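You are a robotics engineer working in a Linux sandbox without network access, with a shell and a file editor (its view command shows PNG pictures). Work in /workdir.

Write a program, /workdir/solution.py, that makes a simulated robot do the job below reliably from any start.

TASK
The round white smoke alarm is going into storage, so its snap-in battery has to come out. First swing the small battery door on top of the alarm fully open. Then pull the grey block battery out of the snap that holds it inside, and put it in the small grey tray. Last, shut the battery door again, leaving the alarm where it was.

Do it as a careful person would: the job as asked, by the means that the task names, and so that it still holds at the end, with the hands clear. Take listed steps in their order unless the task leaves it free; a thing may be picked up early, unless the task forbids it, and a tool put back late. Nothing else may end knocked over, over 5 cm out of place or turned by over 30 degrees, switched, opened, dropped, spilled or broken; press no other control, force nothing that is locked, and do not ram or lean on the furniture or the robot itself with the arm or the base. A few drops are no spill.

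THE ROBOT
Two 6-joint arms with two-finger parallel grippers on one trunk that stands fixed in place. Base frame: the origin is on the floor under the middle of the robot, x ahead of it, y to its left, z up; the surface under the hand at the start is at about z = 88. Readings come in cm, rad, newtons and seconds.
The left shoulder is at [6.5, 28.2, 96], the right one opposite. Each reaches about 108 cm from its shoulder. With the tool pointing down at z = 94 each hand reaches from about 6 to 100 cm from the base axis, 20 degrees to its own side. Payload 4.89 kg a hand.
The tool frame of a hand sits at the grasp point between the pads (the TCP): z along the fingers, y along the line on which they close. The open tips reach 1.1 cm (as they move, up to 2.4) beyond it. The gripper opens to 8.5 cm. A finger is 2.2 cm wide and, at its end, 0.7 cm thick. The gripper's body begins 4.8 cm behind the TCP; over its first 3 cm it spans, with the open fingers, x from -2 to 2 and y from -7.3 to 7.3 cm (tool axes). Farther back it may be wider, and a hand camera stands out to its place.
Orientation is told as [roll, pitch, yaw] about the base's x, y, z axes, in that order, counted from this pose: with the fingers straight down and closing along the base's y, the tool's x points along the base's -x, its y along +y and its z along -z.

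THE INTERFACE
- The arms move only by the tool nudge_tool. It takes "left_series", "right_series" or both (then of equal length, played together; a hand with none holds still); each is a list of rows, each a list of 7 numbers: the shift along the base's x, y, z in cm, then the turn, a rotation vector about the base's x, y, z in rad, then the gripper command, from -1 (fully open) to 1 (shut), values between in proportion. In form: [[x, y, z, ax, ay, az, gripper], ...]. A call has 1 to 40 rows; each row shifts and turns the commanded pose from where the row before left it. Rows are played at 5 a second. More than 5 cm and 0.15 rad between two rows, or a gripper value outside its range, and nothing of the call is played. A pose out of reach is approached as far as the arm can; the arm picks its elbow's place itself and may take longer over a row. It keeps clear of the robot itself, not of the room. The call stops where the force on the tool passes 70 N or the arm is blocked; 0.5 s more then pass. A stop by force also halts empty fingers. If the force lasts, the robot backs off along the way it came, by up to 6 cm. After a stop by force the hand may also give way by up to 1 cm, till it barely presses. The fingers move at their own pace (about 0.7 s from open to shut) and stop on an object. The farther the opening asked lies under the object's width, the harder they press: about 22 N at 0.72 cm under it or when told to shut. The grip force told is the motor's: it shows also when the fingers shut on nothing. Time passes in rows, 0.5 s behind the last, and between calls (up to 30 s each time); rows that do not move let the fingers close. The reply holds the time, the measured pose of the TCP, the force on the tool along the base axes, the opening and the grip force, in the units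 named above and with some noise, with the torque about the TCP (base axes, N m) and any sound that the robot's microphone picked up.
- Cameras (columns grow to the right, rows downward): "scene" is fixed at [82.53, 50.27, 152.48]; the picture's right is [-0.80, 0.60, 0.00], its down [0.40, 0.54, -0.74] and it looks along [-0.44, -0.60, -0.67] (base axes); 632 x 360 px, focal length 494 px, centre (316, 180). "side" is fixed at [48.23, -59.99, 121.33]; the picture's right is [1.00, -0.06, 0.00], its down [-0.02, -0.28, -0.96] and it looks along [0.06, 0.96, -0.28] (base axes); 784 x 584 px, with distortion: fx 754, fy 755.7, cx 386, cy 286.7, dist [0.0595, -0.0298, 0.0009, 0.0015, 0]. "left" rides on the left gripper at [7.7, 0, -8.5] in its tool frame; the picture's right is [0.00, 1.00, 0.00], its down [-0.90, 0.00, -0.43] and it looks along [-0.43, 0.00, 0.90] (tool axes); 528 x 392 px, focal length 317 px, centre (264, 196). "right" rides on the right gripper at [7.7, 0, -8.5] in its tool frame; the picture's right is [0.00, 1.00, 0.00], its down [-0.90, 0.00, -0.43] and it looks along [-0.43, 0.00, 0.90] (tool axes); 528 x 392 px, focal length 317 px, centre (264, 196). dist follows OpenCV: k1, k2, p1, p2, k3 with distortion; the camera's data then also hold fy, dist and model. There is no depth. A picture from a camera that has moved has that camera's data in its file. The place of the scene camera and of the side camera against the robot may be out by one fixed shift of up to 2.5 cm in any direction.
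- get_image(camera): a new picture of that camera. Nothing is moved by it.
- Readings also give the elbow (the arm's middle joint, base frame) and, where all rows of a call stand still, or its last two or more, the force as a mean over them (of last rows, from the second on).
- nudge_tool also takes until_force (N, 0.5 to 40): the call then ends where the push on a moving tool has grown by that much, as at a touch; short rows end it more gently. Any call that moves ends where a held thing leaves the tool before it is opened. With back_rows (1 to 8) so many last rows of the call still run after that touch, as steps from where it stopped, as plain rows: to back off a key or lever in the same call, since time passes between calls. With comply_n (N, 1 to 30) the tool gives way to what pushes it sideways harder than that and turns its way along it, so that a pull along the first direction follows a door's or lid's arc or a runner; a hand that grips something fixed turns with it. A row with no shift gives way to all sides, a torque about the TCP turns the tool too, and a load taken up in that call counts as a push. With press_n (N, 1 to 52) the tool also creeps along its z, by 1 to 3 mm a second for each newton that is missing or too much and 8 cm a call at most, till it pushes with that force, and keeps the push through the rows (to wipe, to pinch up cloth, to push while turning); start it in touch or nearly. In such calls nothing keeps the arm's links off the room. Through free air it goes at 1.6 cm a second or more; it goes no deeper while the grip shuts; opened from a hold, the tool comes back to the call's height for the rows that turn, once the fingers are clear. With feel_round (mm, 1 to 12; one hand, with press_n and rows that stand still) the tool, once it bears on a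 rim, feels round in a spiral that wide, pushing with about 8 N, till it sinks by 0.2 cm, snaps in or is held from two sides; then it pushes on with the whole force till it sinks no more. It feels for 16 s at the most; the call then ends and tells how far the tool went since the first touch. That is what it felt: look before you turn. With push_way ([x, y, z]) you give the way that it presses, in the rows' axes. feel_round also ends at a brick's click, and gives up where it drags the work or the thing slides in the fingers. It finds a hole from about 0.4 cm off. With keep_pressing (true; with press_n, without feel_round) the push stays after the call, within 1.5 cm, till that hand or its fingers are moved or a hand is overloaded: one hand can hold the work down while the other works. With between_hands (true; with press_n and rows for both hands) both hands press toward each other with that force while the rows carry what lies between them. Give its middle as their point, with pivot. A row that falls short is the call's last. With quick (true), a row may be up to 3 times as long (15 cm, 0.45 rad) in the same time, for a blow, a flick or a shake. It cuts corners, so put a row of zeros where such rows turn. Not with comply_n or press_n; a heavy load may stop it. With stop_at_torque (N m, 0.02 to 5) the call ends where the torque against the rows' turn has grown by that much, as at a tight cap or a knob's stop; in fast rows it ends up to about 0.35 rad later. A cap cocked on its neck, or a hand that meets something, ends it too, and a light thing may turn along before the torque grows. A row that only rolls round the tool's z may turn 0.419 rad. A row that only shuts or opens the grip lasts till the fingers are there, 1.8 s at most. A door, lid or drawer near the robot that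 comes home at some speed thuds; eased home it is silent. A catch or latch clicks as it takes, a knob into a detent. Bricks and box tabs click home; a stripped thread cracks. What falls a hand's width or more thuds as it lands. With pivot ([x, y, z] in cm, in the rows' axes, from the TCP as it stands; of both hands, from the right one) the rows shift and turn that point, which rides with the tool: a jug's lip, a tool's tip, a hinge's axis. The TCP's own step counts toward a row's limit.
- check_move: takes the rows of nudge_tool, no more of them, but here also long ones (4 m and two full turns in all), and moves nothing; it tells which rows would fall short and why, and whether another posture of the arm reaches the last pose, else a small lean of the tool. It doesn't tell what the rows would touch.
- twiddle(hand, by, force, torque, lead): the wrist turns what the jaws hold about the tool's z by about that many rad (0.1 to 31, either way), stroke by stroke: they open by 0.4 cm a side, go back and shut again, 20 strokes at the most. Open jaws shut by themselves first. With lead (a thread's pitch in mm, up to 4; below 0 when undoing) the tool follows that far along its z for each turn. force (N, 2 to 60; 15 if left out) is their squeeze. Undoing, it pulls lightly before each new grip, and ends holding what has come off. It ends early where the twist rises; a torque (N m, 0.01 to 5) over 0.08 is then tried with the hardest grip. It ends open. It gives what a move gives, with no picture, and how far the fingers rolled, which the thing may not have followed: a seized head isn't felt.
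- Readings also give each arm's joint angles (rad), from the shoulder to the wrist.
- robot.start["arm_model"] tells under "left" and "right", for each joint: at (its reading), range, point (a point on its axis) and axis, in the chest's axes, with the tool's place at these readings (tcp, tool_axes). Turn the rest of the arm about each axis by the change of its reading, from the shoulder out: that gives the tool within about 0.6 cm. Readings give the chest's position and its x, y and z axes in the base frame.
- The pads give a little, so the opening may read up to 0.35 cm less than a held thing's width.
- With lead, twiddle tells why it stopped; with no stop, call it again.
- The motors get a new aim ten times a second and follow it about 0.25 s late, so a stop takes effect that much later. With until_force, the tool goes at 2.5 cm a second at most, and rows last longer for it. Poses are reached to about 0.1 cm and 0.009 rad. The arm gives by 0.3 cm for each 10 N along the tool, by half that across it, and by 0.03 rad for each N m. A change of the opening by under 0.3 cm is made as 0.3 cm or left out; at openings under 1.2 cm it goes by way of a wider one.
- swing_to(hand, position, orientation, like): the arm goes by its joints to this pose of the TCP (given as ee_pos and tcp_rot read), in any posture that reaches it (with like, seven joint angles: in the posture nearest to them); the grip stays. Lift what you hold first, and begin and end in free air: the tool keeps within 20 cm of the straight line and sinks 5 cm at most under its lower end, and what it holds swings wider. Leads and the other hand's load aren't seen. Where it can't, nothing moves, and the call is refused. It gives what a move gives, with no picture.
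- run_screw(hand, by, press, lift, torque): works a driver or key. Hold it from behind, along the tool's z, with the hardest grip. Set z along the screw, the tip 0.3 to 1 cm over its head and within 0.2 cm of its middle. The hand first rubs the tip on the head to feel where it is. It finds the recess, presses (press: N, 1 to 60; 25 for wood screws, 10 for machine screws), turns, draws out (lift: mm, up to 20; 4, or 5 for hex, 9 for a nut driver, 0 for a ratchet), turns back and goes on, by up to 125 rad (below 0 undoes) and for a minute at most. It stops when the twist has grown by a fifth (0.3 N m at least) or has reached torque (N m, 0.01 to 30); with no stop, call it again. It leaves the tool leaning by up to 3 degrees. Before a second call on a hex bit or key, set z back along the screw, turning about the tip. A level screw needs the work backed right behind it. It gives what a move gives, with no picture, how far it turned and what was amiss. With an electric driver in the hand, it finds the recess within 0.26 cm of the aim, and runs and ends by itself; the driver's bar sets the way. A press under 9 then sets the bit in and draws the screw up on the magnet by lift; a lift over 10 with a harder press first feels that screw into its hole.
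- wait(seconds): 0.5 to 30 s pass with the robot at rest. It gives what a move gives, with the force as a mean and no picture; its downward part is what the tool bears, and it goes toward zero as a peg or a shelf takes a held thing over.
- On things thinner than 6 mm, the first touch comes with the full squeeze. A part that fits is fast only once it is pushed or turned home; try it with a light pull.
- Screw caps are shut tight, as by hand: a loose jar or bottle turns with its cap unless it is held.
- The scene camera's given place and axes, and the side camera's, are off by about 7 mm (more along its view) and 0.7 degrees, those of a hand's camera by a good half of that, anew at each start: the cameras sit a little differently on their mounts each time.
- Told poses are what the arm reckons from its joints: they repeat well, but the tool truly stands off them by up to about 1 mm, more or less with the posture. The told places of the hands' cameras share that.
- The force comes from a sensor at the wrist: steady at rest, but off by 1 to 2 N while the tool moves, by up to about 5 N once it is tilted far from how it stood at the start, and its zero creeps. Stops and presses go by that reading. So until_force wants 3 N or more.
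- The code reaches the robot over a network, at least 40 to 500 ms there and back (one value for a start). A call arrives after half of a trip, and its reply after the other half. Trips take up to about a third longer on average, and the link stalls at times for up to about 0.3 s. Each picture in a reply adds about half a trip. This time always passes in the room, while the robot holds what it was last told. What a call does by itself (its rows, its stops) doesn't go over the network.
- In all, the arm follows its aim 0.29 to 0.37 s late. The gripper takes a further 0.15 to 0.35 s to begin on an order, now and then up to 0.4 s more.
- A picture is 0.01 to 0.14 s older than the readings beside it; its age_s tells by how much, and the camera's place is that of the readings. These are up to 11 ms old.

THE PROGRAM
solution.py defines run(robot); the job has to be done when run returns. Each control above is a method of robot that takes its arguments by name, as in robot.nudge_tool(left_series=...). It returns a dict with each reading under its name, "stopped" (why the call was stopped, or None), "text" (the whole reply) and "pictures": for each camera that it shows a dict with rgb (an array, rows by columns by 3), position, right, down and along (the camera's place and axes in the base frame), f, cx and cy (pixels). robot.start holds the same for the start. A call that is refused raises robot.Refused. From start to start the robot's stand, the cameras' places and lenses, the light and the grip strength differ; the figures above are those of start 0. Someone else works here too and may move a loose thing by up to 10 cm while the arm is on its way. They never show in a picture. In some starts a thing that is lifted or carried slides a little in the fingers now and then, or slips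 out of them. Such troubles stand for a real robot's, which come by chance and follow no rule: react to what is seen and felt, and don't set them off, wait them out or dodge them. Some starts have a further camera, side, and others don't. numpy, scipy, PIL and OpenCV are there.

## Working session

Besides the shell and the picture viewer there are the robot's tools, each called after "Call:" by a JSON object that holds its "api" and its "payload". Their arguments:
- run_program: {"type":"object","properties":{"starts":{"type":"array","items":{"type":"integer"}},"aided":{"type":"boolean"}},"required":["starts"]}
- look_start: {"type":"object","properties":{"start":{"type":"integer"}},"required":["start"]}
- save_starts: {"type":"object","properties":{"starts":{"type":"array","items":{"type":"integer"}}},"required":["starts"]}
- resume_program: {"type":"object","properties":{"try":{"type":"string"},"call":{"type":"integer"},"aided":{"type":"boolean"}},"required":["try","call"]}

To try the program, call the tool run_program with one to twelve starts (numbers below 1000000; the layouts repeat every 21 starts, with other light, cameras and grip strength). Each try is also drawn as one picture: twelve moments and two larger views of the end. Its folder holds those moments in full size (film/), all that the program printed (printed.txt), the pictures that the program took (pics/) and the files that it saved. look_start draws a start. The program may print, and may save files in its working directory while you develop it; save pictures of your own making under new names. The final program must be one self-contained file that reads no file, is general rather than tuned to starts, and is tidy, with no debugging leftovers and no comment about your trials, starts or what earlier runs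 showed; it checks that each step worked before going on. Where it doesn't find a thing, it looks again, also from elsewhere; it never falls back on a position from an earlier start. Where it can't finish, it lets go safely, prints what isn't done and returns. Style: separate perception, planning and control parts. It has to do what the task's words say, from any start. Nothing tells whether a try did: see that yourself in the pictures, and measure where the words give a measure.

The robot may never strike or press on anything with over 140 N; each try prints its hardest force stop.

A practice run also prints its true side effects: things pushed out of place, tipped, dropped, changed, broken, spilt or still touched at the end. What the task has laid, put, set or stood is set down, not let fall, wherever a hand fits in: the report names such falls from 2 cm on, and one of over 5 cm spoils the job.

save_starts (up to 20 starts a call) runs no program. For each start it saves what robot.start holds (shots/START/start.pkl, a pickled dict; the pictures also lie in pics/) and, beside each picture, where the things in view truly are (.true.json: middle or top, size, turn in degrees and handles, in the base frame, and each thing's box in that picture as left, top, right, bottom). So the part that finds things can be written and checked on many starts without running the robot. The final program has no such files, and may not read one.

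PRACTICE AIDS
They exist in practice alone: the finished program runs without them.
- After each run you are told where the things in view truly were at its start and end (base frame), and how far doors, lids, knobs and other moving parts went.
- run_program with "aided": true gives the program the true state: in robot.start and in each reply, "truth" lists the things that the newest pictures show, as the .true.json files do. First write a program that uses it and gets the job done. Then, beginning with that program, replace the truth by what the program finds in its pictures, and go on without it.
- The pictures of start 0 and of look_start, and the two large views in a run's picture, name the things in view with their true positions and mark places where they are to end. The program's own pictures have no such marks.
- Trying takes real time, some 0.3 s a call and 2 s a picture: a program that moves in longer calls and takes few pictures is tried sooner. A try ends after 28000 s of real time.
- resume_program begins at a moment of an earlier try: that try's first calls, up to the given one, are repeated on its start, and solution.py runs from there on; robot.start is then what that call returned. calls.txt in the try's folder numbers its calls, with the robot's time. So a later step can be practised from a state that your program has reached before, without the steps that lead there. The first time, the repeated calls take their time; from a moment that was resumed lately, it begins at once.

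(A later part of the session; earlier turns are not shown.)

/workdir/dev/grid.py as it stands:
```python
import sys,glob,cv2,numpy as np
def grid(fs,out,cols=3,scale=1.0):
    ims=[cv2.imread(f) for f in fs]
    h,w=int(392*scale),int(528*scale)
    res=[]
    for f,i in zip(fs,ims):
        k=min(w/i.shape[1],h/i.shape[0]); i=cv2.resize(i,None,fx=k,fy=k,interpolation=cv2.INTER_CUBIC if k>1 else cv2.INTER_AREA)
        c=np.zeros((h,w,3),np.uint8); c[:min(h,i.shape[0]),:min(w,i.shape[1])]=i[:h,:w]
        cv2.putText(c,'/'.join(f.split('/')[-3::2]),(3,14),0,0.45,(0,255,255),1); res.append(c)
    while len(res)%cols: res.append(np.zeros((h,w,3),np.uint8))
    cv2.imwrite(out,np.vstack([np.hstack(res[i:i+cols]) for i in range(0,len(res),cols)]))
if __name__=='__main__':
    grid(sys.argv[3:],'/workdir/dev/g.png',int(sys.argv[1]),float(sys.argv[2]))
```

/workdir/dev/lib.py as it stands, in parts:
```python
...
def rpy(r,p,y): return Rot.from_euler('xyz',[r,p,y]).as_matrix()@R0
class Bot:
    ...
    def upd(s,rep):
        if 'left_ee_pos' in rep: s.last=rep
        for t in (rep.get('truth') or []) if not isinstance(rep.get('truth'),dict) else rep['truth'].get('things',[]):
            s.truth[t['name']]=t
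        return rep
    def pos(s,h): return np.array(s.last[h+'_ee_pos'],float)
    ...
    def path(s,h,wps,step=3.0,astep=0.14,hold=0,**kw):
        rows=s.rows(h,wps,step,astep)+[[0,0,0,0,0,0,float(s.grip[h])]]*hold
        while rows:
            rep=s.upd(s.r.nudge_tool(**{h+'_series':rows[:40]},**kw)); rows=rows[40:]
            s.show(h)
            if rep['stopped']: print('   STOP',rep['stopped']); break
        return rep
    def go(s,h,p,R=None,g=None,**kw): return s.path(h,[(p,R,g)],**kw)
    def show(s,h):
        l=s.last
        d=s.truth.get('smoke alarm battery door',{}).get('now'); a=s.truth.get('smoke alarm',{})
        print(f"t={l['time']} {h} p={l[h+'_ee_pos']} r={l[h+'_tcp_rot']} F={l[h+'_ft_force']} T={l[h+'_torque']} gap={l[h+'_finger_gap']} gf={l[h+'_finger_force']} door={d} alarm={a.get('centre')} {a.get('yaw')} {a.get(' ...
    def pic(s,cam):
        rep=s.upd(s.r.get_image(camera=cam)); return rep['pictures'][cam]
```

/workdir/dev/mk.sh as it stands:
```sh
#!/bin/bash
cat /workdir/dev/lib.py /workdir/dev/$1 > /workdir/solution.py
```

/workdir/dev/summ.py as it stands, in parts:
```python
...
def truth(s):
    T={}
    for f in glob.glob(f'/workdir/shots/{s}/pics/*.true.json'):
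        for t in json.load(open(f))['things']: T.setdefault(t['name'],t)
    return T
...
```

View /workdir/dev/g.png

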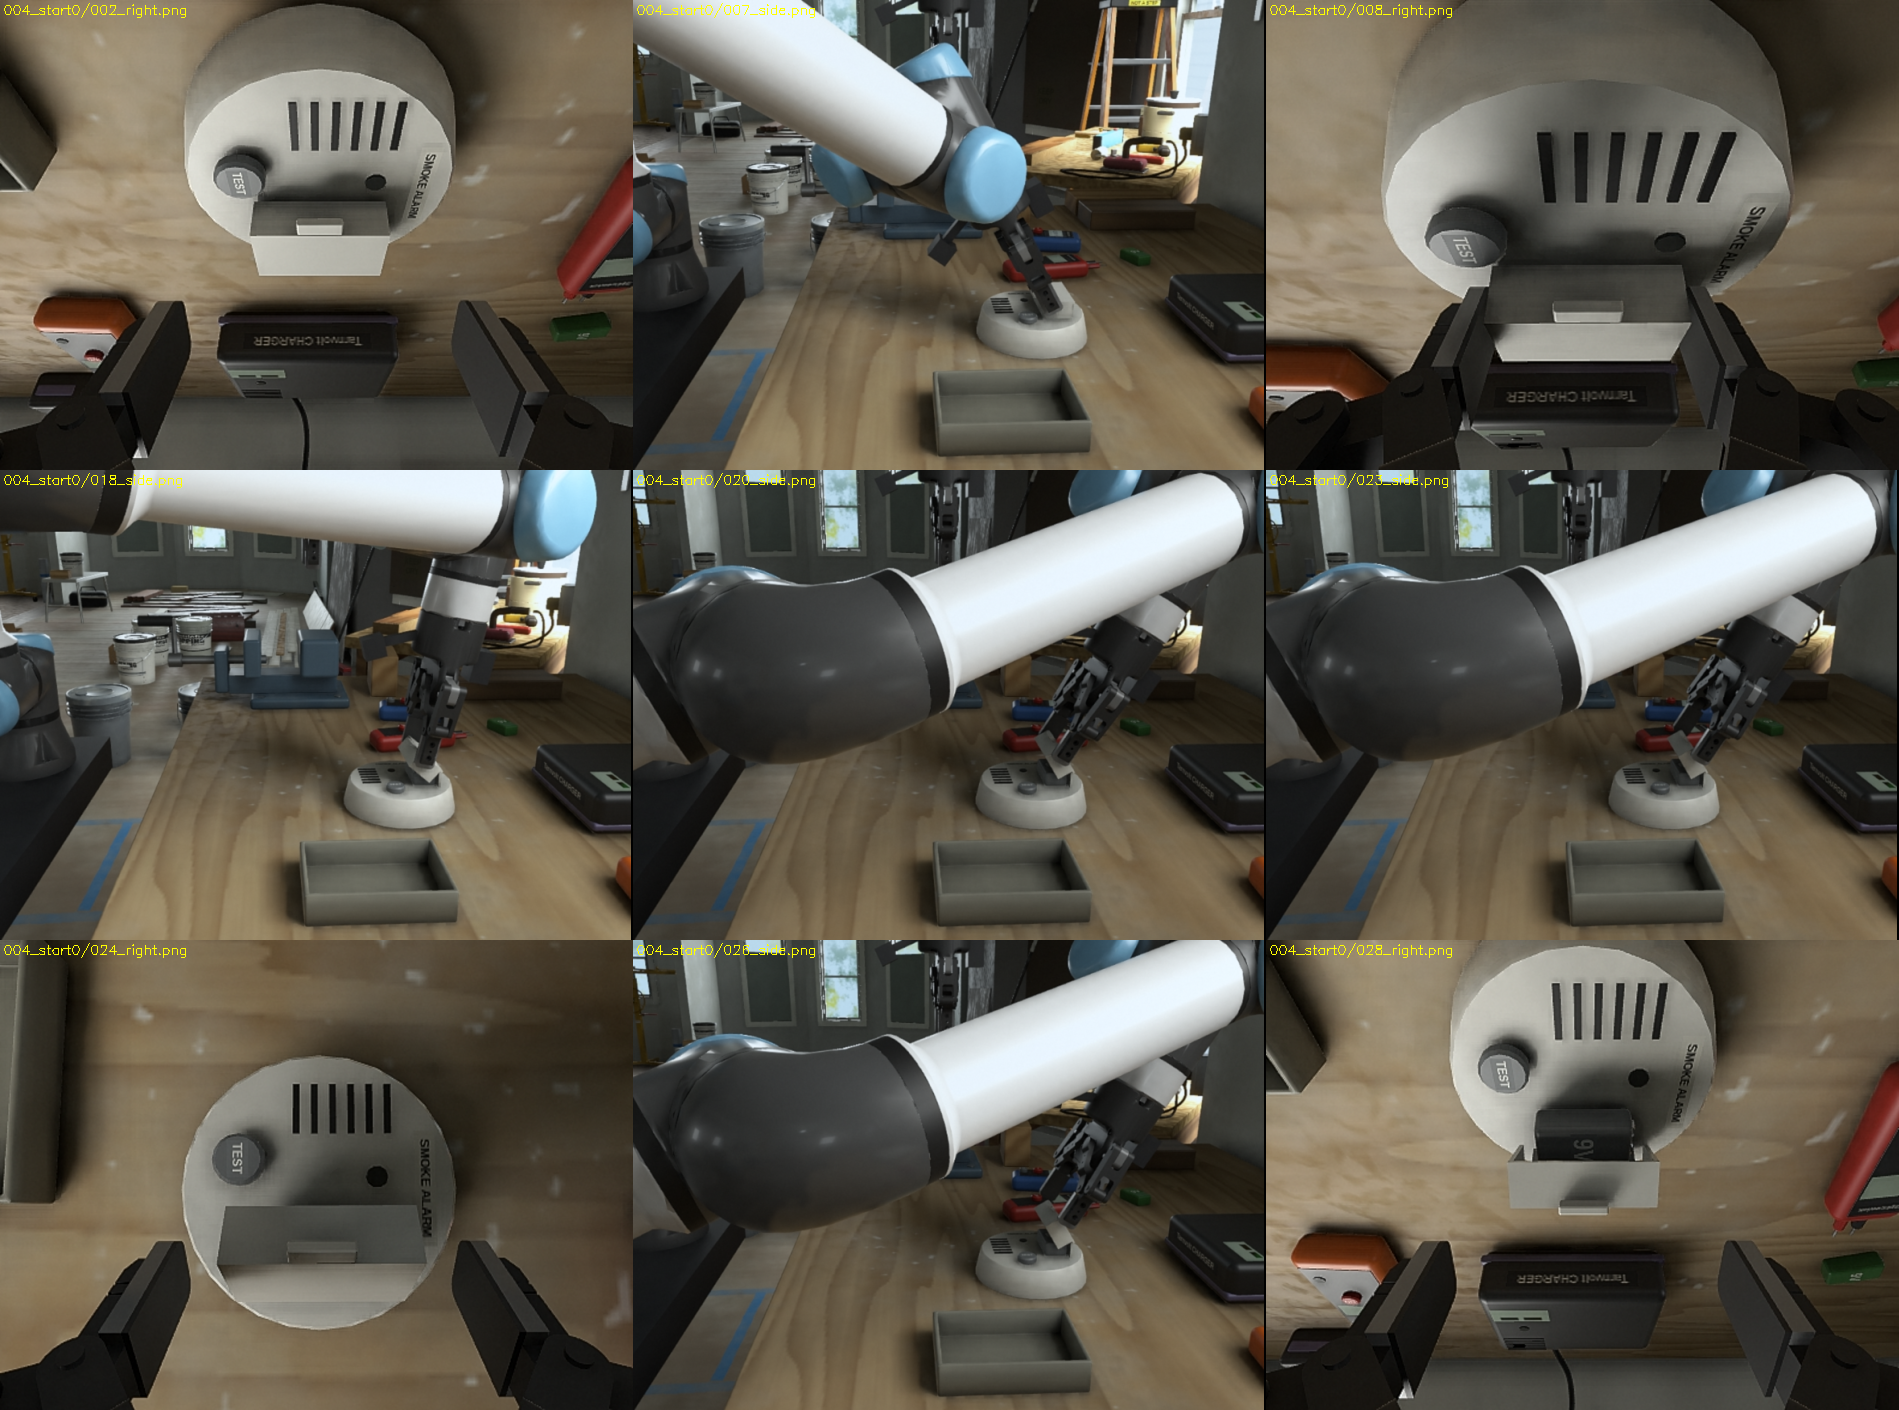

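```bash
cd /workdir; cat > dev/e3.py <<'E'
def Ry(a): return Rot.from_rotvec([0,a,0]).as_matrix()
def gcmd(gap): return 1-2*gap/8.5
def run(robot):
    b=Bot(robot); h='right'
    A=np.array(b.truth['smoke alarm']['centre']); A[2]=88
    H=A+[4.2,0,5.2]
    R=rpy(0,-0.6,0); z=R[:,2]
    pad=np.array([-2.4,0,-0.5])
    first=True
    for a0,a1 in ((0,40),(40,80),(80,121)):
        P=H+Ry(np.radians(a0))@pad-1.4*z
        if first: b.go(h,P-6*z,R); first=False
        b.go(h,P,R,g=gcmd(7.6),step=1)
        b.go(h,P,R,g=gcmd(5.8),hold=2)
        wps=[]
        for a in np.linspace(0,a1-a0,9)[1:]:
            Q=Ry(np.radians(a)); wps.append((H+Q@(P-H),Q@R,None))
        b.path(h,wps,hold=2)
        b.go(h,b.pos(h),None,g=gcmd(7.6),hold=2)
    b.go(h,b.pos(h)+[0,0,5],None,g=-1)
    b.go(h,A+[-2,0,12],rpy(0,-0.3,0)); b.pic(h); b.pic('side')
    b.go(h,A+[-1,0,8],rpy(0,-0.6,0)); b.pic(h)
    b.go(h,A+[-1,0,13],rpy(0,-0.3,0))
    b.go(h,A+[1,-2,11],rpy(0,-0.4,1.2)); b.pic(h)
    b.go(h,A+[-1,0,14],rpy(0,0,0))
    b.go(h,A+[1,2,11],rpy(0,-0.1,-1.2)); b.pic(h)
    b.go(h,A+[-2,0,13],rpy(0,-0.3,0))
E
dev/mk.sh e3.py
```

```text
(no output)
```

Call:
{"api": "run_program", "payload": {"starts": [0], "aided": true}}

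```text
start 0: the program ran to its end; ended at 49 s after 26 calls; force stops 0; side effects: none; picture: runs/005_start0/film.png
truly, at the start (base frame, cm): smoke alarm battery door middle [64.9, 7.0, 92.8], turned to -0.0 degrees (shut 0.0, open 120.0); smoke alarm middle [63.0, 7.0, 90.5], turned 0.0 degrees; screw tray middle [57.0, -11.0, 89.5], turned 0.0 degrees; voltage tester power key middle [67.5, 25.7, 91.1], slid to -0.0 (shut 0.0, open 0.4); laser measure clear key middle [68.3, 39.7, 91.3], slid to -0.0 (shut 0.0, open 0.4); vise jaw middle [44.5, 52.0, 97.0], slid to 0.0 (shut 0.0, open 6.6); voltage tester middle [70.7, 26.3, 89.3], turned -80.0 degrees; laser measure measure key middle [70.6, 39.2, 91.3], slid to -0.0 (shut 0.0, open 0.4); laser measure middle [72.0, 39.0, 89.4], turned -100.0 degrees; smoke alarm test key middle [61.8, 3.6, 91.6], slid to -0.0 (shut 0.0, open 0.4); vise handle middle [33.5, 52.0, 97.9], turned to 0.0 degrees (shut 0.0, open 2970.0); driver clutch middle [76.5, -35.0, 111.9], turned to 120.0 degrees (shut 0.0, open 120.0); cross head screwdriver middle [63.0, -38.0, 89.4], turned 3.0 degrees; cordless driver middle [76.9, -32.8, 101.7], turned 170.0 degrees; plinth block middle [70.0, 58.0, 92.0], turned 85.0 degrees; new nine volt battery middle [85.0, 32.0, 88.8], turned 20.0 degrees
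truly, at the end (base frame, cm): smoke alarm battery door middle [68.0, 6.9, 95.5], turned to 119.9 degrees (shut 0.0, open 120.0); smoke alarm middle [63.1, 6.9, 90.5], turned 1.0 degrees; old nine volt battery middle [65.5, 6.9, 92.1], turned 1.0 degrees; screw tray middle [57.0, -11.0, 89.5], turned 0.0 degrees; smoke alarm test key middle [61.9, 3.5, 91.6], slid to -0.0 (shut 0.0, open 0.4); voltage tester power key middle [67.5, 25.7, 91.1], slid to -0.0 (shut 0.0, open 0.4); voltage tester middle [70.7, 26.3, 89.3], turned -80.0 degrees; laser measure clear key middle [68.3, 39.7, 91.3], slid to -0.0 (shut 0.0, open 0.4); vise jaw middle [44.5, 52.0, 97.0], slid to 0.0 (shut 0.0, open 6.6); battery charger middle [89.0, 6.0, 90.5], turned -90.0 degrees; laser measure measure key middle [70.6, 39.2, 91.3], slid to -0.0 (shut 0.0, open 0.4); laser measure middle [72.0, 39.0, 89.4], turned -100.0 degrees; stud finder power key middle [85.2, -13.8, 91.5], slid to -0.0 (shut 0.0, open 0.4); vise handle middle [33.5, 52.0, 97.9], turned to 0.0 degrees (shut 0.0, open 2970.0); stud finder middle [87.0, -14.0, 89.5], turned -95.0 degrees; new nine volt battery middle [85.0, 32.0, 88.8], turned 20.0 degrees
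truly, parts that move: smoke alarm battery door turns from 0 (shut) to 120 (open) degrees: -0 at the start, -0 to 120 on the way, 119.9 at the end; voltage tester power key slides from 0 (shut) to 4 (open) mm: -0 at the start, -0 to -0 on the way, -0 at the end; laser measure clear key slides from 0 (shut) to 4 (open) mm: -0 at the start, -0 to -0 on the way, -0 at the end; vise jaw slides from 0 (shut) to 66 (open) mm: 0 at the start, 0 to 0 on the way, 0 at the end; laser measure measure key slides from 0 (shut) to 4 (open) mm: -0 at the start, -0 to -0 on the way, -0 at the end; smoke alarm test key slides from 0 (shut) to 4 (open) mm: -0 at the start, -0 to -0 on the way, -0 at the end; vise handle turns from 0 (shut) to 2970 (open) degrees: 0 at the start, 0 to 0 on the way, 0 at the end; driver clutch turns from 0 (shut) to 120 (open) degrees: 120 at the start, 120 to 120 on the way, 120 at the end
3.1, 7.0, 90.5] 0.0 0 [] []
t=16.4 right p=[64.3, 7.01, 95.54] r=[0.002, -0.607, 0.002] F=[0.3, -0.6, -1.5] T=[0.09, -0.13, 0.04] gap=6.21 gf=21.4 door=40.2 alarm=[63.1, 7.0, 90.5] 0.0 0 [] []
t=19.2 right p=[66.39, 6.98, 96.92] r=[0.0, 0.1, 0.002] F=[-0.6, -0.5, 0.3] T=[0.17, 0.1, 0.05] gap=6.21 gf=21.1 door=80.3 alarm=[62.9, 7.0, 90.6] 0.0 0 [] []
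t=21.1 right p=[66.39, 6.99, 96.92] r=[-0.007, 0.105, 0.002] F=[-0.1, -0.1, -1.5] T=[0.01, 0.02, -0.01] gap=7.65 gf=0.1 door=80.8 alarm=[62.9, 7.0, 90.5] 0.0 0 [] []
t=23.2 right p=[65.47, 6.96, 96.58] r=[0.002, -0.607, 0.0] F=[0.9, 0.2, -1.3] T=[0.0, -0.06, 0.0] gap=7.65 gf=0.1 door=80.8 alarm=[62.9, 7.0, 90.5] 0.0 0 [] []
t=25.4 right p=[65.53, 7.03, 96.67] r=[0.005, -0.597, -0.009] F=[-0.3, -0.5, -0.9] T=[0.12, -0.13, 0.02] gap=6.21 gf=21.4 door=80.9 alarm=[62.9, 7.0, 90.6] 0.0 0 [] []
t=28.2 right p=[68.13, 6.97, 96.94] r=[-0.002, 0.108, 0.005] F=[0.3, -0.6, 0.2] T=[0.05, -0.03, 0.0] gap=6.21 gf=20.6 door=120.0 alarm=[62.9, 6.9, 90.7] 1.0 1 [] []
t=30.1 right p=[68.15, 6.95, 96.85] r=[0.004, 0.115, 0.005] F=[0.6, -0.4, -1.0] T=[0.04, 0.1, 0.01] gap=7.65 gf=0.1 door=119.9 alarm=[63.1, 6.9, 90.5] 1.0 0 [] []
t=32.1 right p=[68.15, 6.95, 101.89] r=[0.002, 0.115, 0.005] F=[0.2, -0.8, -0.6] T=[0.11, 0.05, -0.02] gap=8.52 gf=0.1 door=119.9 alarm=[63.1, 6.9, 90.5] 1.0 0 [] []
t=33.6 right p=[60.99, 7.07, 100.01] r=[0.0, -0.297, 0.0] F=[-0.7, -0.7, -0.8] T=[0.11, -0.15, 0.03] gap=8.52 gf=0.0 door=119.9 alarm=[63.1, 6.9, 90.5] 1.0 0 [] []
t=35.9 right p=[62.04, 6.97, 96.03] r=[0.0, -0.602, 0.002] F=[-0.5, 0.2, -0.2] T=[-0.01, -0.16, 0.0] gap=8.52 gf=0.1 door=119.9 alarm=[63.1, 6.9, 90.5] 1.0 0 [] []
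t=37.7 right p=[62.02, 7.03, 101.01] r=[-0.005, -0.3, -0.003] F=[0.1, -0.9, -0.8] T=[0.13, -0.04, 0.03] gap=8.52 gf=0.0 door=119.9 alarm=[63.1, 6.9, 90.5] 1.0 0 [] []
t=40.4 right p=[63.97, 4.94, 98.99] r=[0.004, -0.406, 1.197] F=[0.5, -0.5, 0.0] T=[0.03, 0.07, 0.06] gap=8.52 gf=0.0 door=119.9 alarm=[63.1, 6.9, 90.5] 1.0 0 [] []
t=43.4 right p=[61.97, 7.02, 101.97] r=[-0.002, 0.004, 0.0] F=[-0.8, -1.0, -1.0] T=[0.16, -0.11, -0.01] gap=8.52 gf=0.1 door=119.9 alarm=[63.1, 6.9, 90.5] 1.0 0 [] []
t=46.0 right p=[64.05, 9.01, 98.97] r=[-0.004, -0.099, -1.197] F=[-0.3, -0.6, -0.5] T=[0.09, -0.07, 0.01] gap=8.52 gf=0.0 door=119.9 alarm=[63.1, 6.9, 90.5] 1.0 0 [] []
t=49.1 right p=[60.96, 7.0, 101.05] r=[0.003, -0.3, -0.002] F=[0.6, 0.4, -0.7] T=[-0.04, 0.02, -0.02] gap=8.52 gf=0.0 door=119.9 alarm=[63.1, 6.9, 90.5] 1.0 0 [] []
```

```bash
cd /workdir; d=$(ls -d runs/* | tail -1); python3 dev/grid.py 3 1.2 $(ls $d/pics/*.png | grep -v 000_ ); tail -3 $d/calls.txt
```

```text
24 46.0 s nudge_tool
25 46.2 s get_image
26 49.1 s nudge_tool
```

View /workdir/dev/g.png

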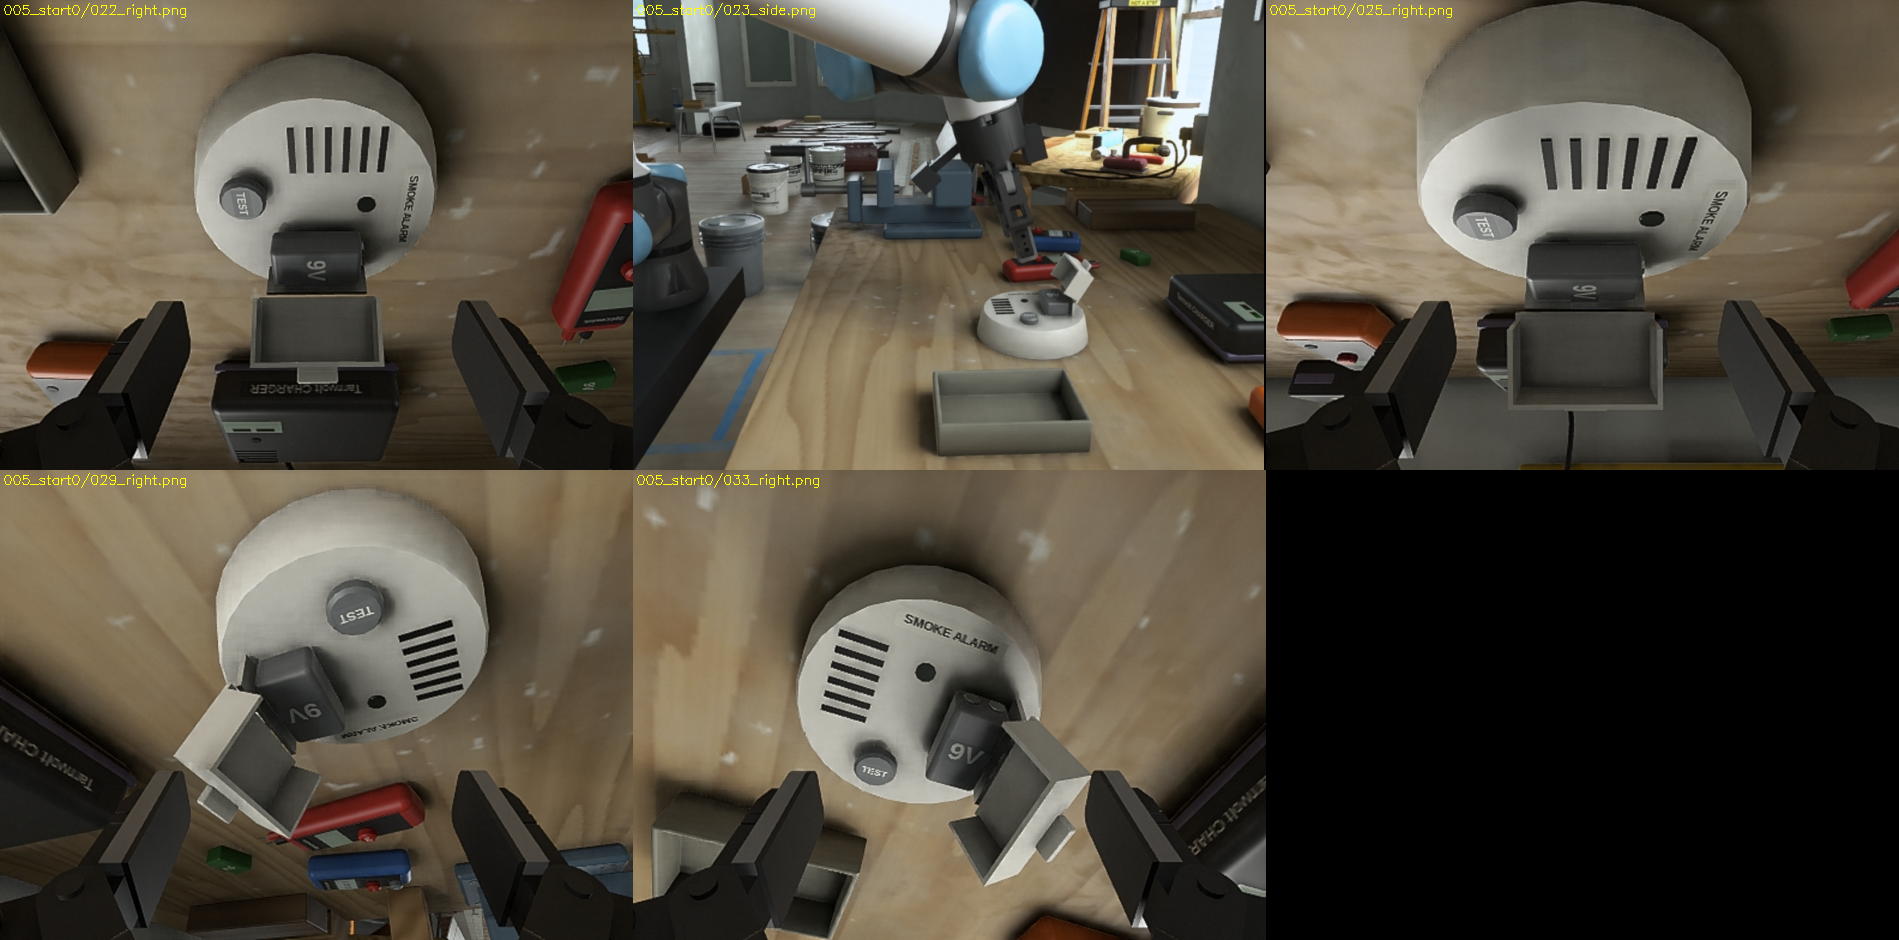

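```bash
cd /workdir; cat > dev/e4.py <<'E'
def gcmd(gap): return 1-2*gap/8.5
def run(robot):
    b=Bot(robot); h='right'
    b.pic('side')
    A=np.array(b.truth['smoke alarm']['centre']); A[2]=88
    R=rpy(0,-0.4,0); z=R[:,2]
    P=A+[2.1,0,3.85]-2.2*z
    b.go(h,P-4*z,R,g=gcmd(6.2)); 
    b.go(h,P,R,step=0.7); b.pic(h); b.pic('side')
    b.go(h,P,R,g=1,hold=3); b.pic(h)
    for dz in (0.2,0.4,0.7,1.0):
        b.go(h,P+[0,0,dz],R,hold=4); print(b.truth['old nine volt battery'])
    b.pic('side')
    b.go(h,P,R,step=0.3,hold=3)
    b.go(h,P,R,g=gcmd(6.2),hold=3)
    b.go(h,P-6*z,R)
E
dev/mk.sh e4.py
```

```text
(no output)
```

Call:
{"api": "resume_program", "payload": {"try": "runs/005_start0", "call": 26, "aided": true}}

```text
start 0: the program ran to its end; ended at 69 s after 15 calls; force stops 0; side effects: none; picture: runs/006_start0/film.png
truly, at the start (base frame, cm): smoke alarm battery door middle [64.9, 7.0, 92.8], turned to -0.0 degrees (shut 0.0, open 120.0); smoke alarm middle [63.0, 7.0, 90.5], turned 0.0 degrees; screw tray middle [57.0, -11.0, 89.5], turned 0.0 degrees; voltage tester power key middle [67.5, 25.7, 91.1], slid to -0.0 (shut 0.0, open 0.4); laser measure clear key middle [68.3, 39.7, 91.3], slid to -0.0 (shut 0.0, open 0.4); vise jaw middle [44.5, 52.0, 97.0], slid to 0.0 (shut 0.0, open 6.6); voltage tester middle [70.7, 26.3, 89.3], turned -80.0 degrees; laser measure measure key middle [70.6, 39.2, 91.3], slid to -0.0 (shut 0.0, open 0.4); laser measure middle [72.0, 39.0, 89.4], turned -100.0 degrees; smoke alarm test key middle [61.8, 3.6, 91.6], slid to -0.0 (shut 0.0, open 0.4); vise handle middle [33.5, 52.0, 97.9], turned to 0.0 degrees (shut 0.0, open 2970.0); driver clutch middle [76.5, -35.0, 111.9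], turned to 120.0 degrees (shut 0.0, open 120.0); cross head screwdriver middle [63.0, -38.0, 89.4], turned 3.0 degrees; cordless driver middle [76.9, -32.8, 101.7], turned 170.0 degrees; plinth block middle [70.0, 58.0, 92.0], turned 85.0 degrees; new nine volt battery middle [85.0, 32.0, 88.8], turned 20.0 degrees
truly, at the end (base frame, cm): smoke alarm battery door middle [68.0, 6.9, 95.5], turned to 120.0 degrees (shut 0.0, open 120.0); smoke alarm middle [63.1, 6.8, 90.5], turned 1.0 degrees; old nine volt battery middle [65.5, 6.9, 92.1], turned 1.0 degrees; screw tray middle [57.0, -11.0, 89.5], turned 0.0 degrees; smoke alarm test key middle [61.9, 3.4, 91.6], slid to -0.0 (shut 0.0, open 0.4); voltage tester power key middle [67.5, 25.7, 91.1], slid to -0.0 (shut 0.0, open 0.4); voltage tester middle [70.7, 26.3, 89.3], turned -80.0 degrees; battery charger middle [89.0, 6.0, 90.5], turned -90.0 degrees; laser measure clear key middle [68.3, 39.7, 91.3], slid to -0.0 (shut 0.0, open 0.4); vise jaw middle [44.5, 52.0, 97.0], slid to 0.0 (shut 0.0, open 6.6); laser measure measure key middle [70.6, 39.2, 91.3], slid to -0.0 (shut 0.0, open 0.4); stud finder power key middle [85.2, -13.8, 91.5], slid to -0.0 (shut 0.0, open 0.4); laser measure middle [72.0, 39.0, 89.4], turned -100.0 degrees; stud finder middle [87.0, -14.0, 89.5], turned -95.0 degrees; vise handle middle [33.5, 52.0, 97.9], turned to 0.0 degrees (shut 0.0, open 2970.0); new nine volt battery middle [85.0, 32.0, 88.8], turned 20.0 degrees
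truly, parts that move: smoke alarm battery door turns from 0 (shut) to 120 (open) degrees: -0 at the start, -0 to 120 on the way, 120 at the end; voltage tester power key slides from 0 (shut) to 4 (open) mm: -0 at the start, -0 to -0 on the way, -0 at the end; laser measure clear key slides from 0 (shut) to 4 (open) mm: -0 at the start, -0 to -0 on the way, -0 at the end; vise jaw slides from 0 (shut) to 66 (open) mm: 0 at the start, 0 to 0 on the way, 0 at the end; laser measure measure key slides from 0 (shut) to 4 (open) mm: -0 at the start, -0 to -0 on the way, -0 at the end; smoke alarm test key slides from 0 (shut) to 4 (open) mm: -0 at the start, -0 to -0 on the way, -0 at the end; vise handle turns from 0 (shut) to 2970 (open) degrees: 0 at the start, 0 to 0 on the way, 0 at the end; driver clutch turns from 0 (shut) to 120 (open) degrees: 120 at the start, 120 to 120 on the way, 120 at the end
t=50.7 right p=[62.8, 6.91, 97.59] r=[0.007, -0.4, -0.003] F=[-0.5, -0.4, -0.4] T=[0.08, -0.12, 0.04] gap=6.24 gf=0.0 door=119.9 alarm=[63.1, 6.9, 90.5] 1.0 0 [] []
t=52.8 right p=[64.36, 6.94, 93.83] r=[-0.007, -0.401, 0.002] F=[-0.6, -0.4, 0.0] T=[0.07, -0.12, 0.03] gap=6.24 gf=0.0 door=119.9 alarm=[63.1, 6.9, 90.5] 1.0 0 [] []
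t=55.8 right p=[64.35, 6.94, 93.86] r=[0.005, -0.399, -0.003] F=[-0.4, 0.0, -0.1] T=[0.04, -0.11, 0.02] gap=4.65 gf=21.7 door=119.9 alarm=[63.1, 6.9, 90.5] 1.0 0 [] []
t=57.9 right p=[64.32, 6.83, 94.05] r=[-0.004, -0.402, 0.005] F=[-0.3, 0.1, -3.4] T=[0.01, -0.14, 0.01] gap=4.65 gf=21.7 door=119.9 alarm=[63.0, 6.8, 90.7] 1.0 0 [] []
{'name': 'old nine volt battery', 'centre': [65.4, 6.8, 92.3], 'size': [2.6, 4.6, 1.7], 'yaw': 1.0, 'tilt': 0, 'foot_top_z': [91.4, 93.2]}
t=59.8 right p=[64.38, 6.91, 94.29] r=[-0.004, -0.402, 0.005] F=[0.2, -0.7, -2.9] T=[0.1, -0.05, 0.04] gap=4.65 gf=21.7 door=120.0 alarm=[63.1, 6.9, 91.0] 1.0 0 [] []
{'name': 'old nine volt battery', 'centre': [65.5, 6.9, 92.5], 'size': [2.6, 4.6, 1.7], 'yaw': 1.0, 'tilt': 0, 'foot_top_z': [91.7, 93.4]}
t=61.7 right p=[64.28, 6.89, 94.58] r=[0.002, -0.394, -0.005] F=[-0.1, -0.5, -3.0] T=[0.08, -0.11, 0.02] gap=4.65 gf=22.0 door=120.0 alarm=[63.0, 6.9, 91.3] 1.0 0 [] []
{'name': 'old nine volt battery', 'centre': [65.4, 6.9, 92.8], 'size': [2.6, 4.6, 1.7], 'yaw': 1.0, 'tilt': 0, 'foot_top_z': [92.0, 93.7]}
t=63.6 right p=[64.38, 6.96, 94.89] r=[0.005, -0.407, -0.005] F=[0.0, -0.7, -3.1] T=[0.13, -0.1, 0.04] gap=4.65 gf=21.7 door=120.0 alarm=[63.1, 6.9, 91.6] 1.0 0 [] []
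{'name': 'old nine volt battery', 'centre': [65.5, 7.0, 93.1], 'size': [2.6, 4.6, 1.7], 'yaw': 1.0, 'tilt': 0, 'foot_top_z': [92.3, 94.0]}
t=66.2 right p=[64.33, 6.88, 93.94] r=[-0.004, -0.401, 0.005] F=[0.6, -0.6, -2.4] T=[0.1, 0.03, 0.04] gap=4.65 gf=21.8 door=120.0 alarm=[63.1, 6.8, 90.6] 1.0 0 [] []
t=67.9 right p=[64.32, 6.89, 93.84] r=[0.002, -0.394, 0.004] F=[0.4, -0.5, 0.1] T=[0.08, 0.02, 0.03] gap=6.21 gf=0.0 door=120.0 alarm=[63.1, 6.8, 90.5] 1.0 0 [] []
t=69.4 right p=[62.01, 6.84, 99.41] r=[-0.001, -0.403, -0.004] F=[1.0, 0.3, -1.5] T=[-0.02, 0.01, -0.02] gap=6.21 gf=0.1 door=120.0 alarm=[63.1, 6.8, 90.5] 1.0 0 [] []
```

```bash
cd /workdir; d=$(ls -d runs/* | tail -1); python3 dev/grid.py 3 1.2 $(ls $d/pics/*.png | tail -5 ); cat $d/printed.txt
```

```text
t=50.7 right p=[62.8, 6.91, 97.59] r=[0.007, -0.4, -0.003] F=[-0.5, -0.4, -0.4] T=[0.08, -0.12, 0.04] gap=6.24 gf=0.0 door=119.9 alarm=[63.1, 6.9, 90.5] 1.0 0 [] []
t=52.8 right p=[64.36, 6.94, 93.83] r=[-0.007, -0.401, 0.002] F=[-0.6, -0.4, 0.0] T=[0.07, -0.12, 0.03] gap=6.24 gf=0.0 door=119.9 alarm=[63.1, 6.9, 90.5] 1.0 0 [] []
t=55.8 right p=[64.35, 6.94, 93.86] r=[0.005, -0.399, -0.003] F=[-0.4, 0.0, -0.1] T=[0.04, -0.11, 0.02] gap=4.65 gf=21.7 door=119.9 alarm=[63.1, 6.9, 90.5] 1.0 0 [] []
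t=57.9 right p=[64.32, 6.83, 94.05] r=[-0.004, -0.402, 0.005] F=[-0.3, 0.1, -3.4] T=[0.01, -0.14, 0.01] gap=4.65 gf=21.7 door=119.9 alarm=[63.0, 6.8, 90.7] 1.0 0 [] []
{'name': 'old nine volt battery', 'centre': [65.4, 6.8, 92.3], 'size': [2.6, 4.6, 1.7], 'yaw': 1.0, 'tilt': 0, 'foot_top_z': [91.4, 93.2]}
t=59.8 right p=[64.38, 6.91, 94.29] r=[-0.004, -0.402, 0.005] F=[0.2, -0.7, -2.9] T=[0.1, -0.05, 0.04] gap=4.65 gf=21.7 door=120.0 alarm=[63.1, 6.9, 91.0] 1.0 0 [] []
{'name': 'old nine volt battery', 'centre': [65.5, 6.9, 92.5], 'size': [2.6, 4.6, 1.7], 'yaw': 1.0, 'tilt': 0, 'foot_top_z': [91.7, 93.4]}
t=61.7 right p=[64.28, 6.89, 94.58] r=[0.002, -0.394, -0.005] F=[-0.1, -0.5, -3.0] T=[0.08, -0.11, 0.02] gap=4.65 gf=22.0 door=120.0 alarm=[63.0, 6.9, 91.3] 1.0 0 [] []
{'name': 'old nine volt battery', 'centre': [65.4, 6.9, 92.8], 'size': [2.6, 4.6, 1.7], 'yaw': 1.0, 'tilt': 0, 'foot_top_z': [92.0, 93.7]}
t=63.6 right p=[64.38, 6.96, 94.89] r=[0.005, -0.407, -0.005] F=[0.0, -0.7, -3.1] T=[0.13, -0.1, 0.04] gap=4.65 gf=21.7 door=120.0 alarm=[63.1, 6.9, 91.6] 1.0 0 [] []
{'name': 'old nine volt battery', 'centre': [65.5, 7.0, 93.1], 'size': [2.6, 4.6, 1.7], 'yaw': 1.0, 'tilt': 0, 'foot_top_z': [92.3, 94.0]}
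t=66.2 right p=[64.33, 6.88, 93.94] r=[-0.004, -0.401, 0.005] F=[0.6, -0.6, -2.4] T=[0.1, 0.03, 0.04] gap=4.65 gf=21.8 door=120.0 alarm=[63.1, 6.8, 90.6] 1.0 0 [] []
t=67.9 right p=[64.32, 6.89, 93.84] r=[0.002, -0.394, 0.004] F=[0.4, -0.5, 0.1] T=[0.08, 0.02, 0.03] gap=6.21 gf=0.0 door=120.0 alarm=[63.1, 6.8, 90.5] 1.0 0 [] []
t=69.4 right p=[62.01, 6.84, 99.41] r=[-0.001, -0.403, -0.004] F=[1.0, 0.3, -1.5] T=[-0.02, 0.01, -0.02] gap=6.21 gf=0.1 door=120.0 alarm=[63.1, 6.8, 90.5] 1.0 0 [] []
```

View /workdir/dev/g.png

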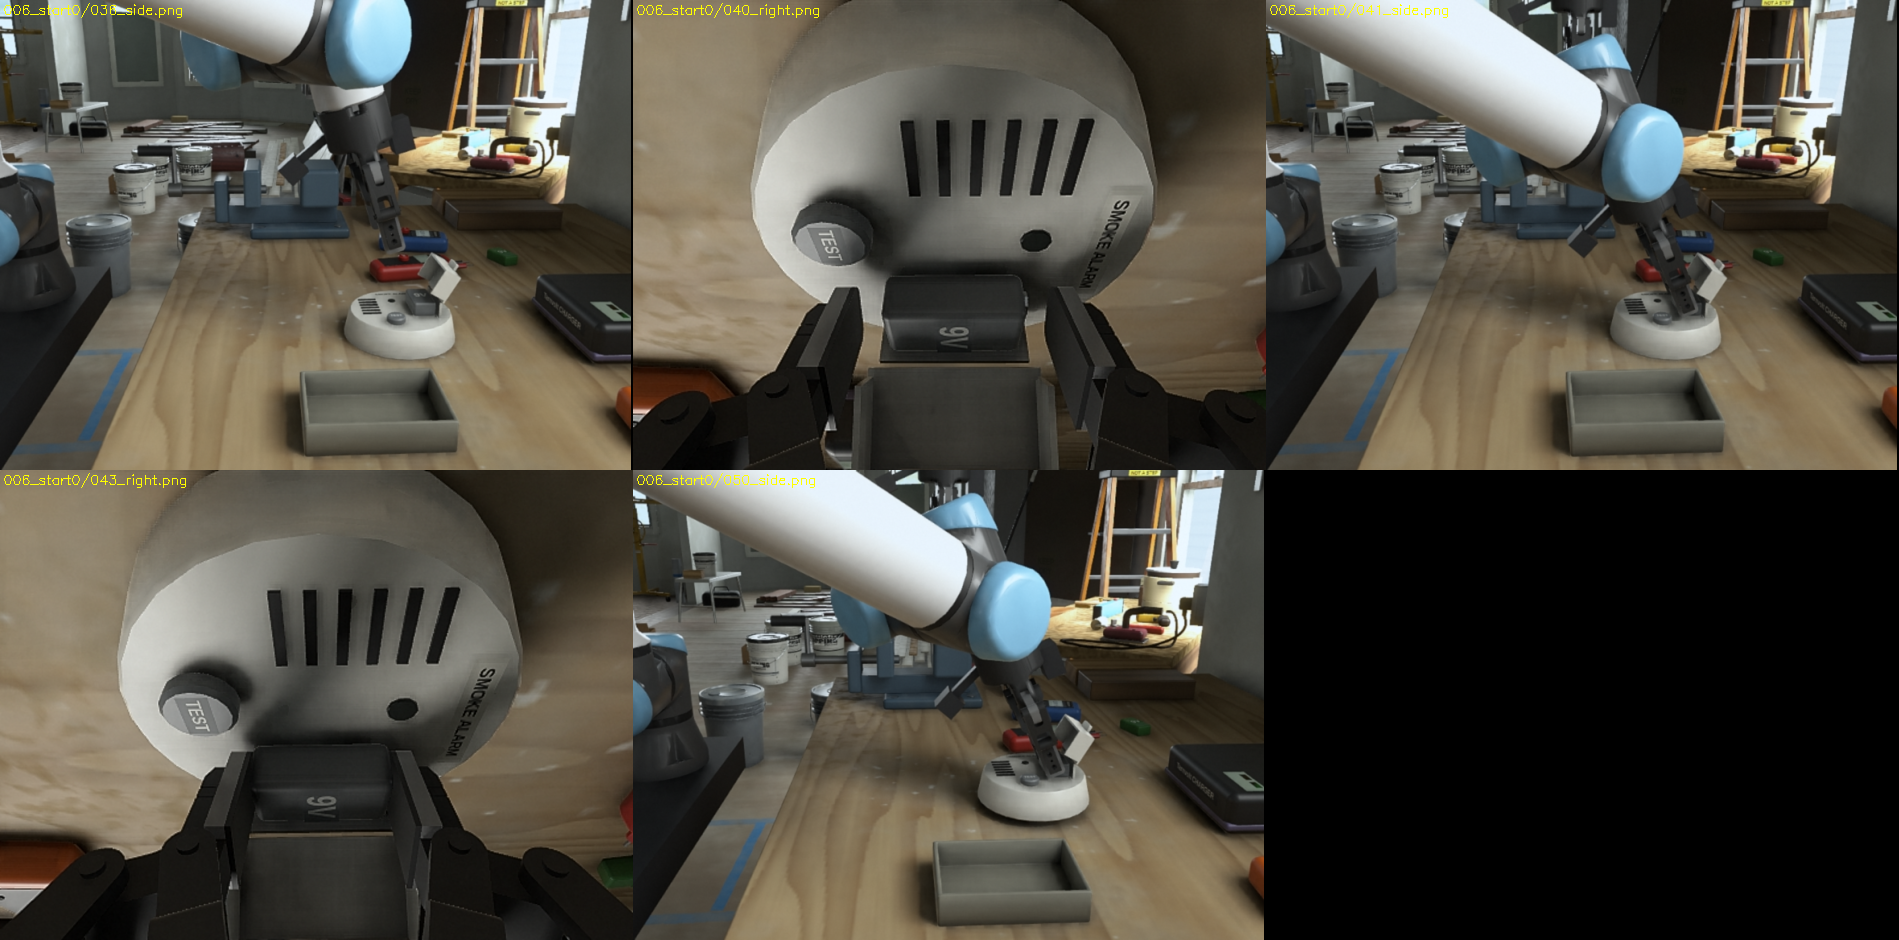

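```bash
cd /workdir; cat > dev/e5.py <<'E'
def gcmd(gap): return 1-2*gap/8.5
def run(robot):
    b=Bot(robot); h='right'
    b.pic('side')
    A=np.array(b.truth['smoke alarm']['centre']); A[2]=88
    R=rpy(0,-0.4,0); z=R[:,2]
    P=A+[2.1,0,3.85]-2.2*z
    b.go(h,P-4*z,R,g=gcmd(6.2)); 
    b.go(h,P,R,step=0.7)
    b.go(h,P,R,g=1,hold=3)
    L=rpy(-0.96,0,0)
    edge=2.4*L[:,2]+0.7*L[:,1]
    print(edge)
    C=A+[-1.2,4.3,3.2]-edge
    b.go('left',C+[0,10,8],L,g=1); b.pic('left')
    b.go('left',C+[0,2,1.5],L,step=2); 
    rep=b.go('left',C+[0,0,0.6],L,step=1,hold=2); b.pic('left'); b.pic('right'); b.pic('scene'); print(rep['text'])
    rep=b.go('left',C+[0,0,-0.6],L,step=0.1,until_force=6); print(rep['text'])
    rep=b.go('left',b.pos('left')+[0,0,-0.2],L,step=0.1,hold=3); print(rep['text'])
    for i in range(8):
        rep=b.upd(robot.nudge_tool(right_series=[[0,0,0.15,0,0,0,1]]+[[0,0,0,0,0,0,1]]*3)); b.show('right'); b.show('left'); print(b.truth['old nine volt battery'])
    print(rep['text'])
    b.pic('right'); b.pic('left'); b.pic('side')
E
dev/mk.sh e5.py
```

```text
(no output)
```

Call:
{"api": "resume_program", "payload": {"try": "runs/005_start0", "call": 26, "aided": true}}

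```text
start 0: the program ran to its end; ended at 83 s after 24 calls; force stops 0; side effects: old cell is still touched; smoke alarm is still touched; picture: runs/007_start0/film.png
truly, at the start (base frame, cm): smoke alarm battery door middle [64.9, 7.0, 92.8], turned to -0.0 degrees (shut 0.0, open 120.0); smoke alarm middle [63.0, 7.0, 90.5], turned 0.0 degrees; screw tray middle [57.0, -11.0, 89.5], turned 0.0 degrees; voltage tester power key middle [67.5, 25.7, 91.1], slid to -0.0 (shut 0.0, open 0.4); laser measure clear key middle [68.3, 39.7, 91.3], slid to -0.0 (shut 0.0, open 0.4); vise jaw middle [44.5, 52.0, 97.0], slid to 0.0 (shut 0.0, open 6.6); voltage tester middle [70.7, 26.3, 89.3], turned -80.0 degrees; laser measure measure key middle [70.6, 39.2, 91.3], slid to -0.0 (shut 0.0, open 0.4); laser measure middle [72.0, 39.0, 89.4], turned -100.0 degrees; smoke alarm test key middle [61.8, 3.6, 91.6], slid to -0.0 (shut 0.0, open 0.4); vise handle middle [33.5, 52.0, 97.9], turned to 0.0 degrees (shut 0.0, open 2970.0); driver clutch middle [76.5, -35.0, 111.9], turned to 120.0 degrees (shut 0.0, open 120.0); cross head screwdriver middle [63.0, -38.0, 89.4], turned 3.0 degrees; cordless driver middle [76.9, -32.8, 101.7], turned 170.0 degrees; plinth block middle [70.0, 58.0, 92.0], turned 85.0 degrees; new nine volt battery middle [85.0, 32.0, 88.8], turned 20.0 degrees
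truly, at the end (base frame, cm): smoke alarm battery door middle [68.0, 6.9, 95.5], turned to 120.0 degrees (shut 0.0, open 120.0); smoke alarm middle [63.1, 6.9, 90.5], turned 1.0 degrees; old nine volt battery middle [65.5, 7.0, 93.3], turned 1.0 degrees; screw tray middle [57.0, -11.0, 89.5], turned 0.0 degrees; smoke alarm test key middle [61.9, 3.5, 91.6], slid to -0.0 (shut 0.0, open 0.4); voltage tester middle [70.7, 26.3, 89.3], turned -80.0 degrees; battery charger middle [89.0, 6.0, 90.5], turned -90.0 degrees; laser measure middle [72.0, 39.0, 89.4], turned -100.0 degrees; stud finder power key middle [85.2, -13.8, 91.5], slid to -0.0 (shut 0.0, open 0.4); new nine volt battery middle [85.0, 32.0, 88.8], turned 20.0 degrees; stud finder middle [87.0, -14.0, 89.5], turned -95.0 degrees; cross head screwdriver middle [63.0, -38.0, 89.4], turned 3.0 degrees; battery pack middle [77.0, -32.0, 90.3], turned 170.0 degrees; cordless driver middle [76.9, -32.8, 101.7], turned 170.0 degrees; vise jaw middle [44.5, 52.0, 97.0], slid to 0.0 (shut 0.0, open 6.6)
truly, parts that move: smoke alarm battery door turns from 0 (shut) to 120 (open) degrees: -0 at the start, -0 to 120 on the way, 120 at the end; voltage tester power key slides from 0 (shut) to 4 (open) mm: -0 at the start, -0 to -0 on the way, -0 at the end; laser measure clear key slides from 0 (shut) to 4 (open) mm: -0 at the start, -0 to -0 on the way, -0 at the end; vise jaw slides from 0 (shut) to 66 (open) mm: 0 at the start, 0 to 0 on the way, 0 at the end; laser measure measure key slides from 0 (shut) to 4 (open) mm: -0 at the start, -0 to -0 on the way, -0 at the end; smoke alarm test key slides from 0 (shut) to 4 (open) mm: -0 at the start, -0 to -0 on the way, -0 at the end; vise handle turns from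 0 (shut) to 2970 (open) degrees: 0 at the start, 0 to 0 on the way, 0 at the end; driver clutch turns from 0 (shut) to 120 (open) degrees: 120 at the start, 120 to 120 on the way, 120 at the end
.965, 0.0, 0.005] F=[-0.4, -0.4, 5.1] T=[-0.06, -0.1, -0.01] gap=0.0 gf=17.9 door=120.0 alarm=[63.1, 6.9, 90.5] 1.0 0 [] []
{'name': 'old nine volt battery', 'centre': [65.4, 6.9, 92.8], 'size': [2.6, 4.6, 1.7], 'yaw': 1.0, 'tilt': 0, 'foot_top_z': [92.0, 93.7]}
t=78.1 right p=[64.28, 6.86, 94.67] r=[0.0, -0.396, 0.002] F=[0.3, -0.3, -1.8] T=[0.05, -0.06, 0.0] gap=4.59 gf=21.8 door=120.0 alarm=[63.1, 6.9, 90.5] 1.0 0 [] []
t=78.1 left p=[61.97, 12.81, 93.08] r=[-0.965, 0.0, 0.005] F=[-0.3, -0.3, 5.0] T=[-0.08, -0.09, -0.03] gap=0.0 gf=17.8 door=120.0 alarm=[63.1, 6.9, 90.5] 1.0 0 [] []
{'name': 'old nine volt battery', 'centre': [65.4, 6.9, 92.9], 'size': [2.6, 4.6, 1.7], 'yaw': 1.0, 'tilt': 0, 'foot_top_z': [92.1, 93.8]}
t=79.8 right p=[64.35, 6.94, 94.87] r=[0.0, -0.396, 0.002] F=[0.5, -0.6, -1.3] T=[0.09, 0.0, 0.03] gap=4.59 gf=21.7 door=120.0 alarm=[63.1, 6.9, 90.5] 1.0 0 [] []
t=79.8 left p=[61.97, 12.81, 93.08] r=[-0.965, 0.0, 0.005] F=[-0.1, 0.0, 5.0] T=[-0.11, -0.08, -0.04] gap=0.0 gf=17.5 door=120.0 alarm=[63.1, 6.9, 90.5] 1.0 0 [] []
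{'name': 'old nine volt battery', 'centre': [65.5, 7.0, 93.1], 'size': [2.6, 4.6, 1.7], 'yaw': 1.0, 'tilt': 0, 'foot_top_z': [92.3, 94.0]}
t=81.5 right p=[64.32, 6.96, 95.04] r=[0.0, -0.396, 0.002] F=[0.8, -0.1, -1.0] T=[0.02, 0.04, 0.0] gap=4.59 gf=22.0 door=120.0 alarm=[63.1, 6.9, 90.5] 1.0 0 [] []
t=81.5 left p=[61.98, 12.81, 93.08] r=[-0.965, 0.0, 0.005] F=[0.0, -0.1, 5.0] T=[-0.09, -0.08, -0.03] gap=0.0 gf=18.0 door=120.0 alarm=[63.1, 6.9, 90.5] 1.0 0 [] []
{'name': 'old nine volt battery', 'centre': [65.5, 7.0, 93.3], 'size': [2.6, 4.6, 1.7], 'yaw': 1.0, 'tilt': 0, 'foot_top_z': [92.4, 94.1]}
time: 81.5
left_ee_pos: [61.98, 12.81, 93.08]
left_tcp_rot: [-0.965, 0.0, 0.005]
left_ft_force: [0.0, -0.1, 5.0]
left_mean force: [-0.14, -0.28, 5.08]
left_torque: [-0.09, -0.08, -0.03]
left_finger_gap: 0.0
left_finger_force: 18.0
left_joint angles: [-0.073, 0.407, 0.0, 1.929, 2.238, 0.609, -0.122]
left_elbow: [22.79, 42.5, 134.99]
right_ee_pos: [64.32, 6.96, 95.04]
right_tcp_rot: [0.0, -0.396, 0.002]
right_ft_force: [0.8, -0.1, -1.0]
right_mean force: [0.57, -0.37, -1.28]
right_torque: [0.02, 0.04, 0.0]
right_finger_gap: 4.59
right_finger_force: 22.0
right_joint angles: [0.59, 0.583, 0.0, 1.449, 2.367, 1.787, 0.552]
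right_elbow: [24.99, -28.41, 131.51]
right joints allow a turn about the tool's z of: [2.443, -3.491]
chest position: [-0.01, 0.01, 96.0]
chest axes: [[1.0, 0.0, 0.0001], [0.0, 1.0, 0.0], [-0.0001, 0.0, 1.0]]
```

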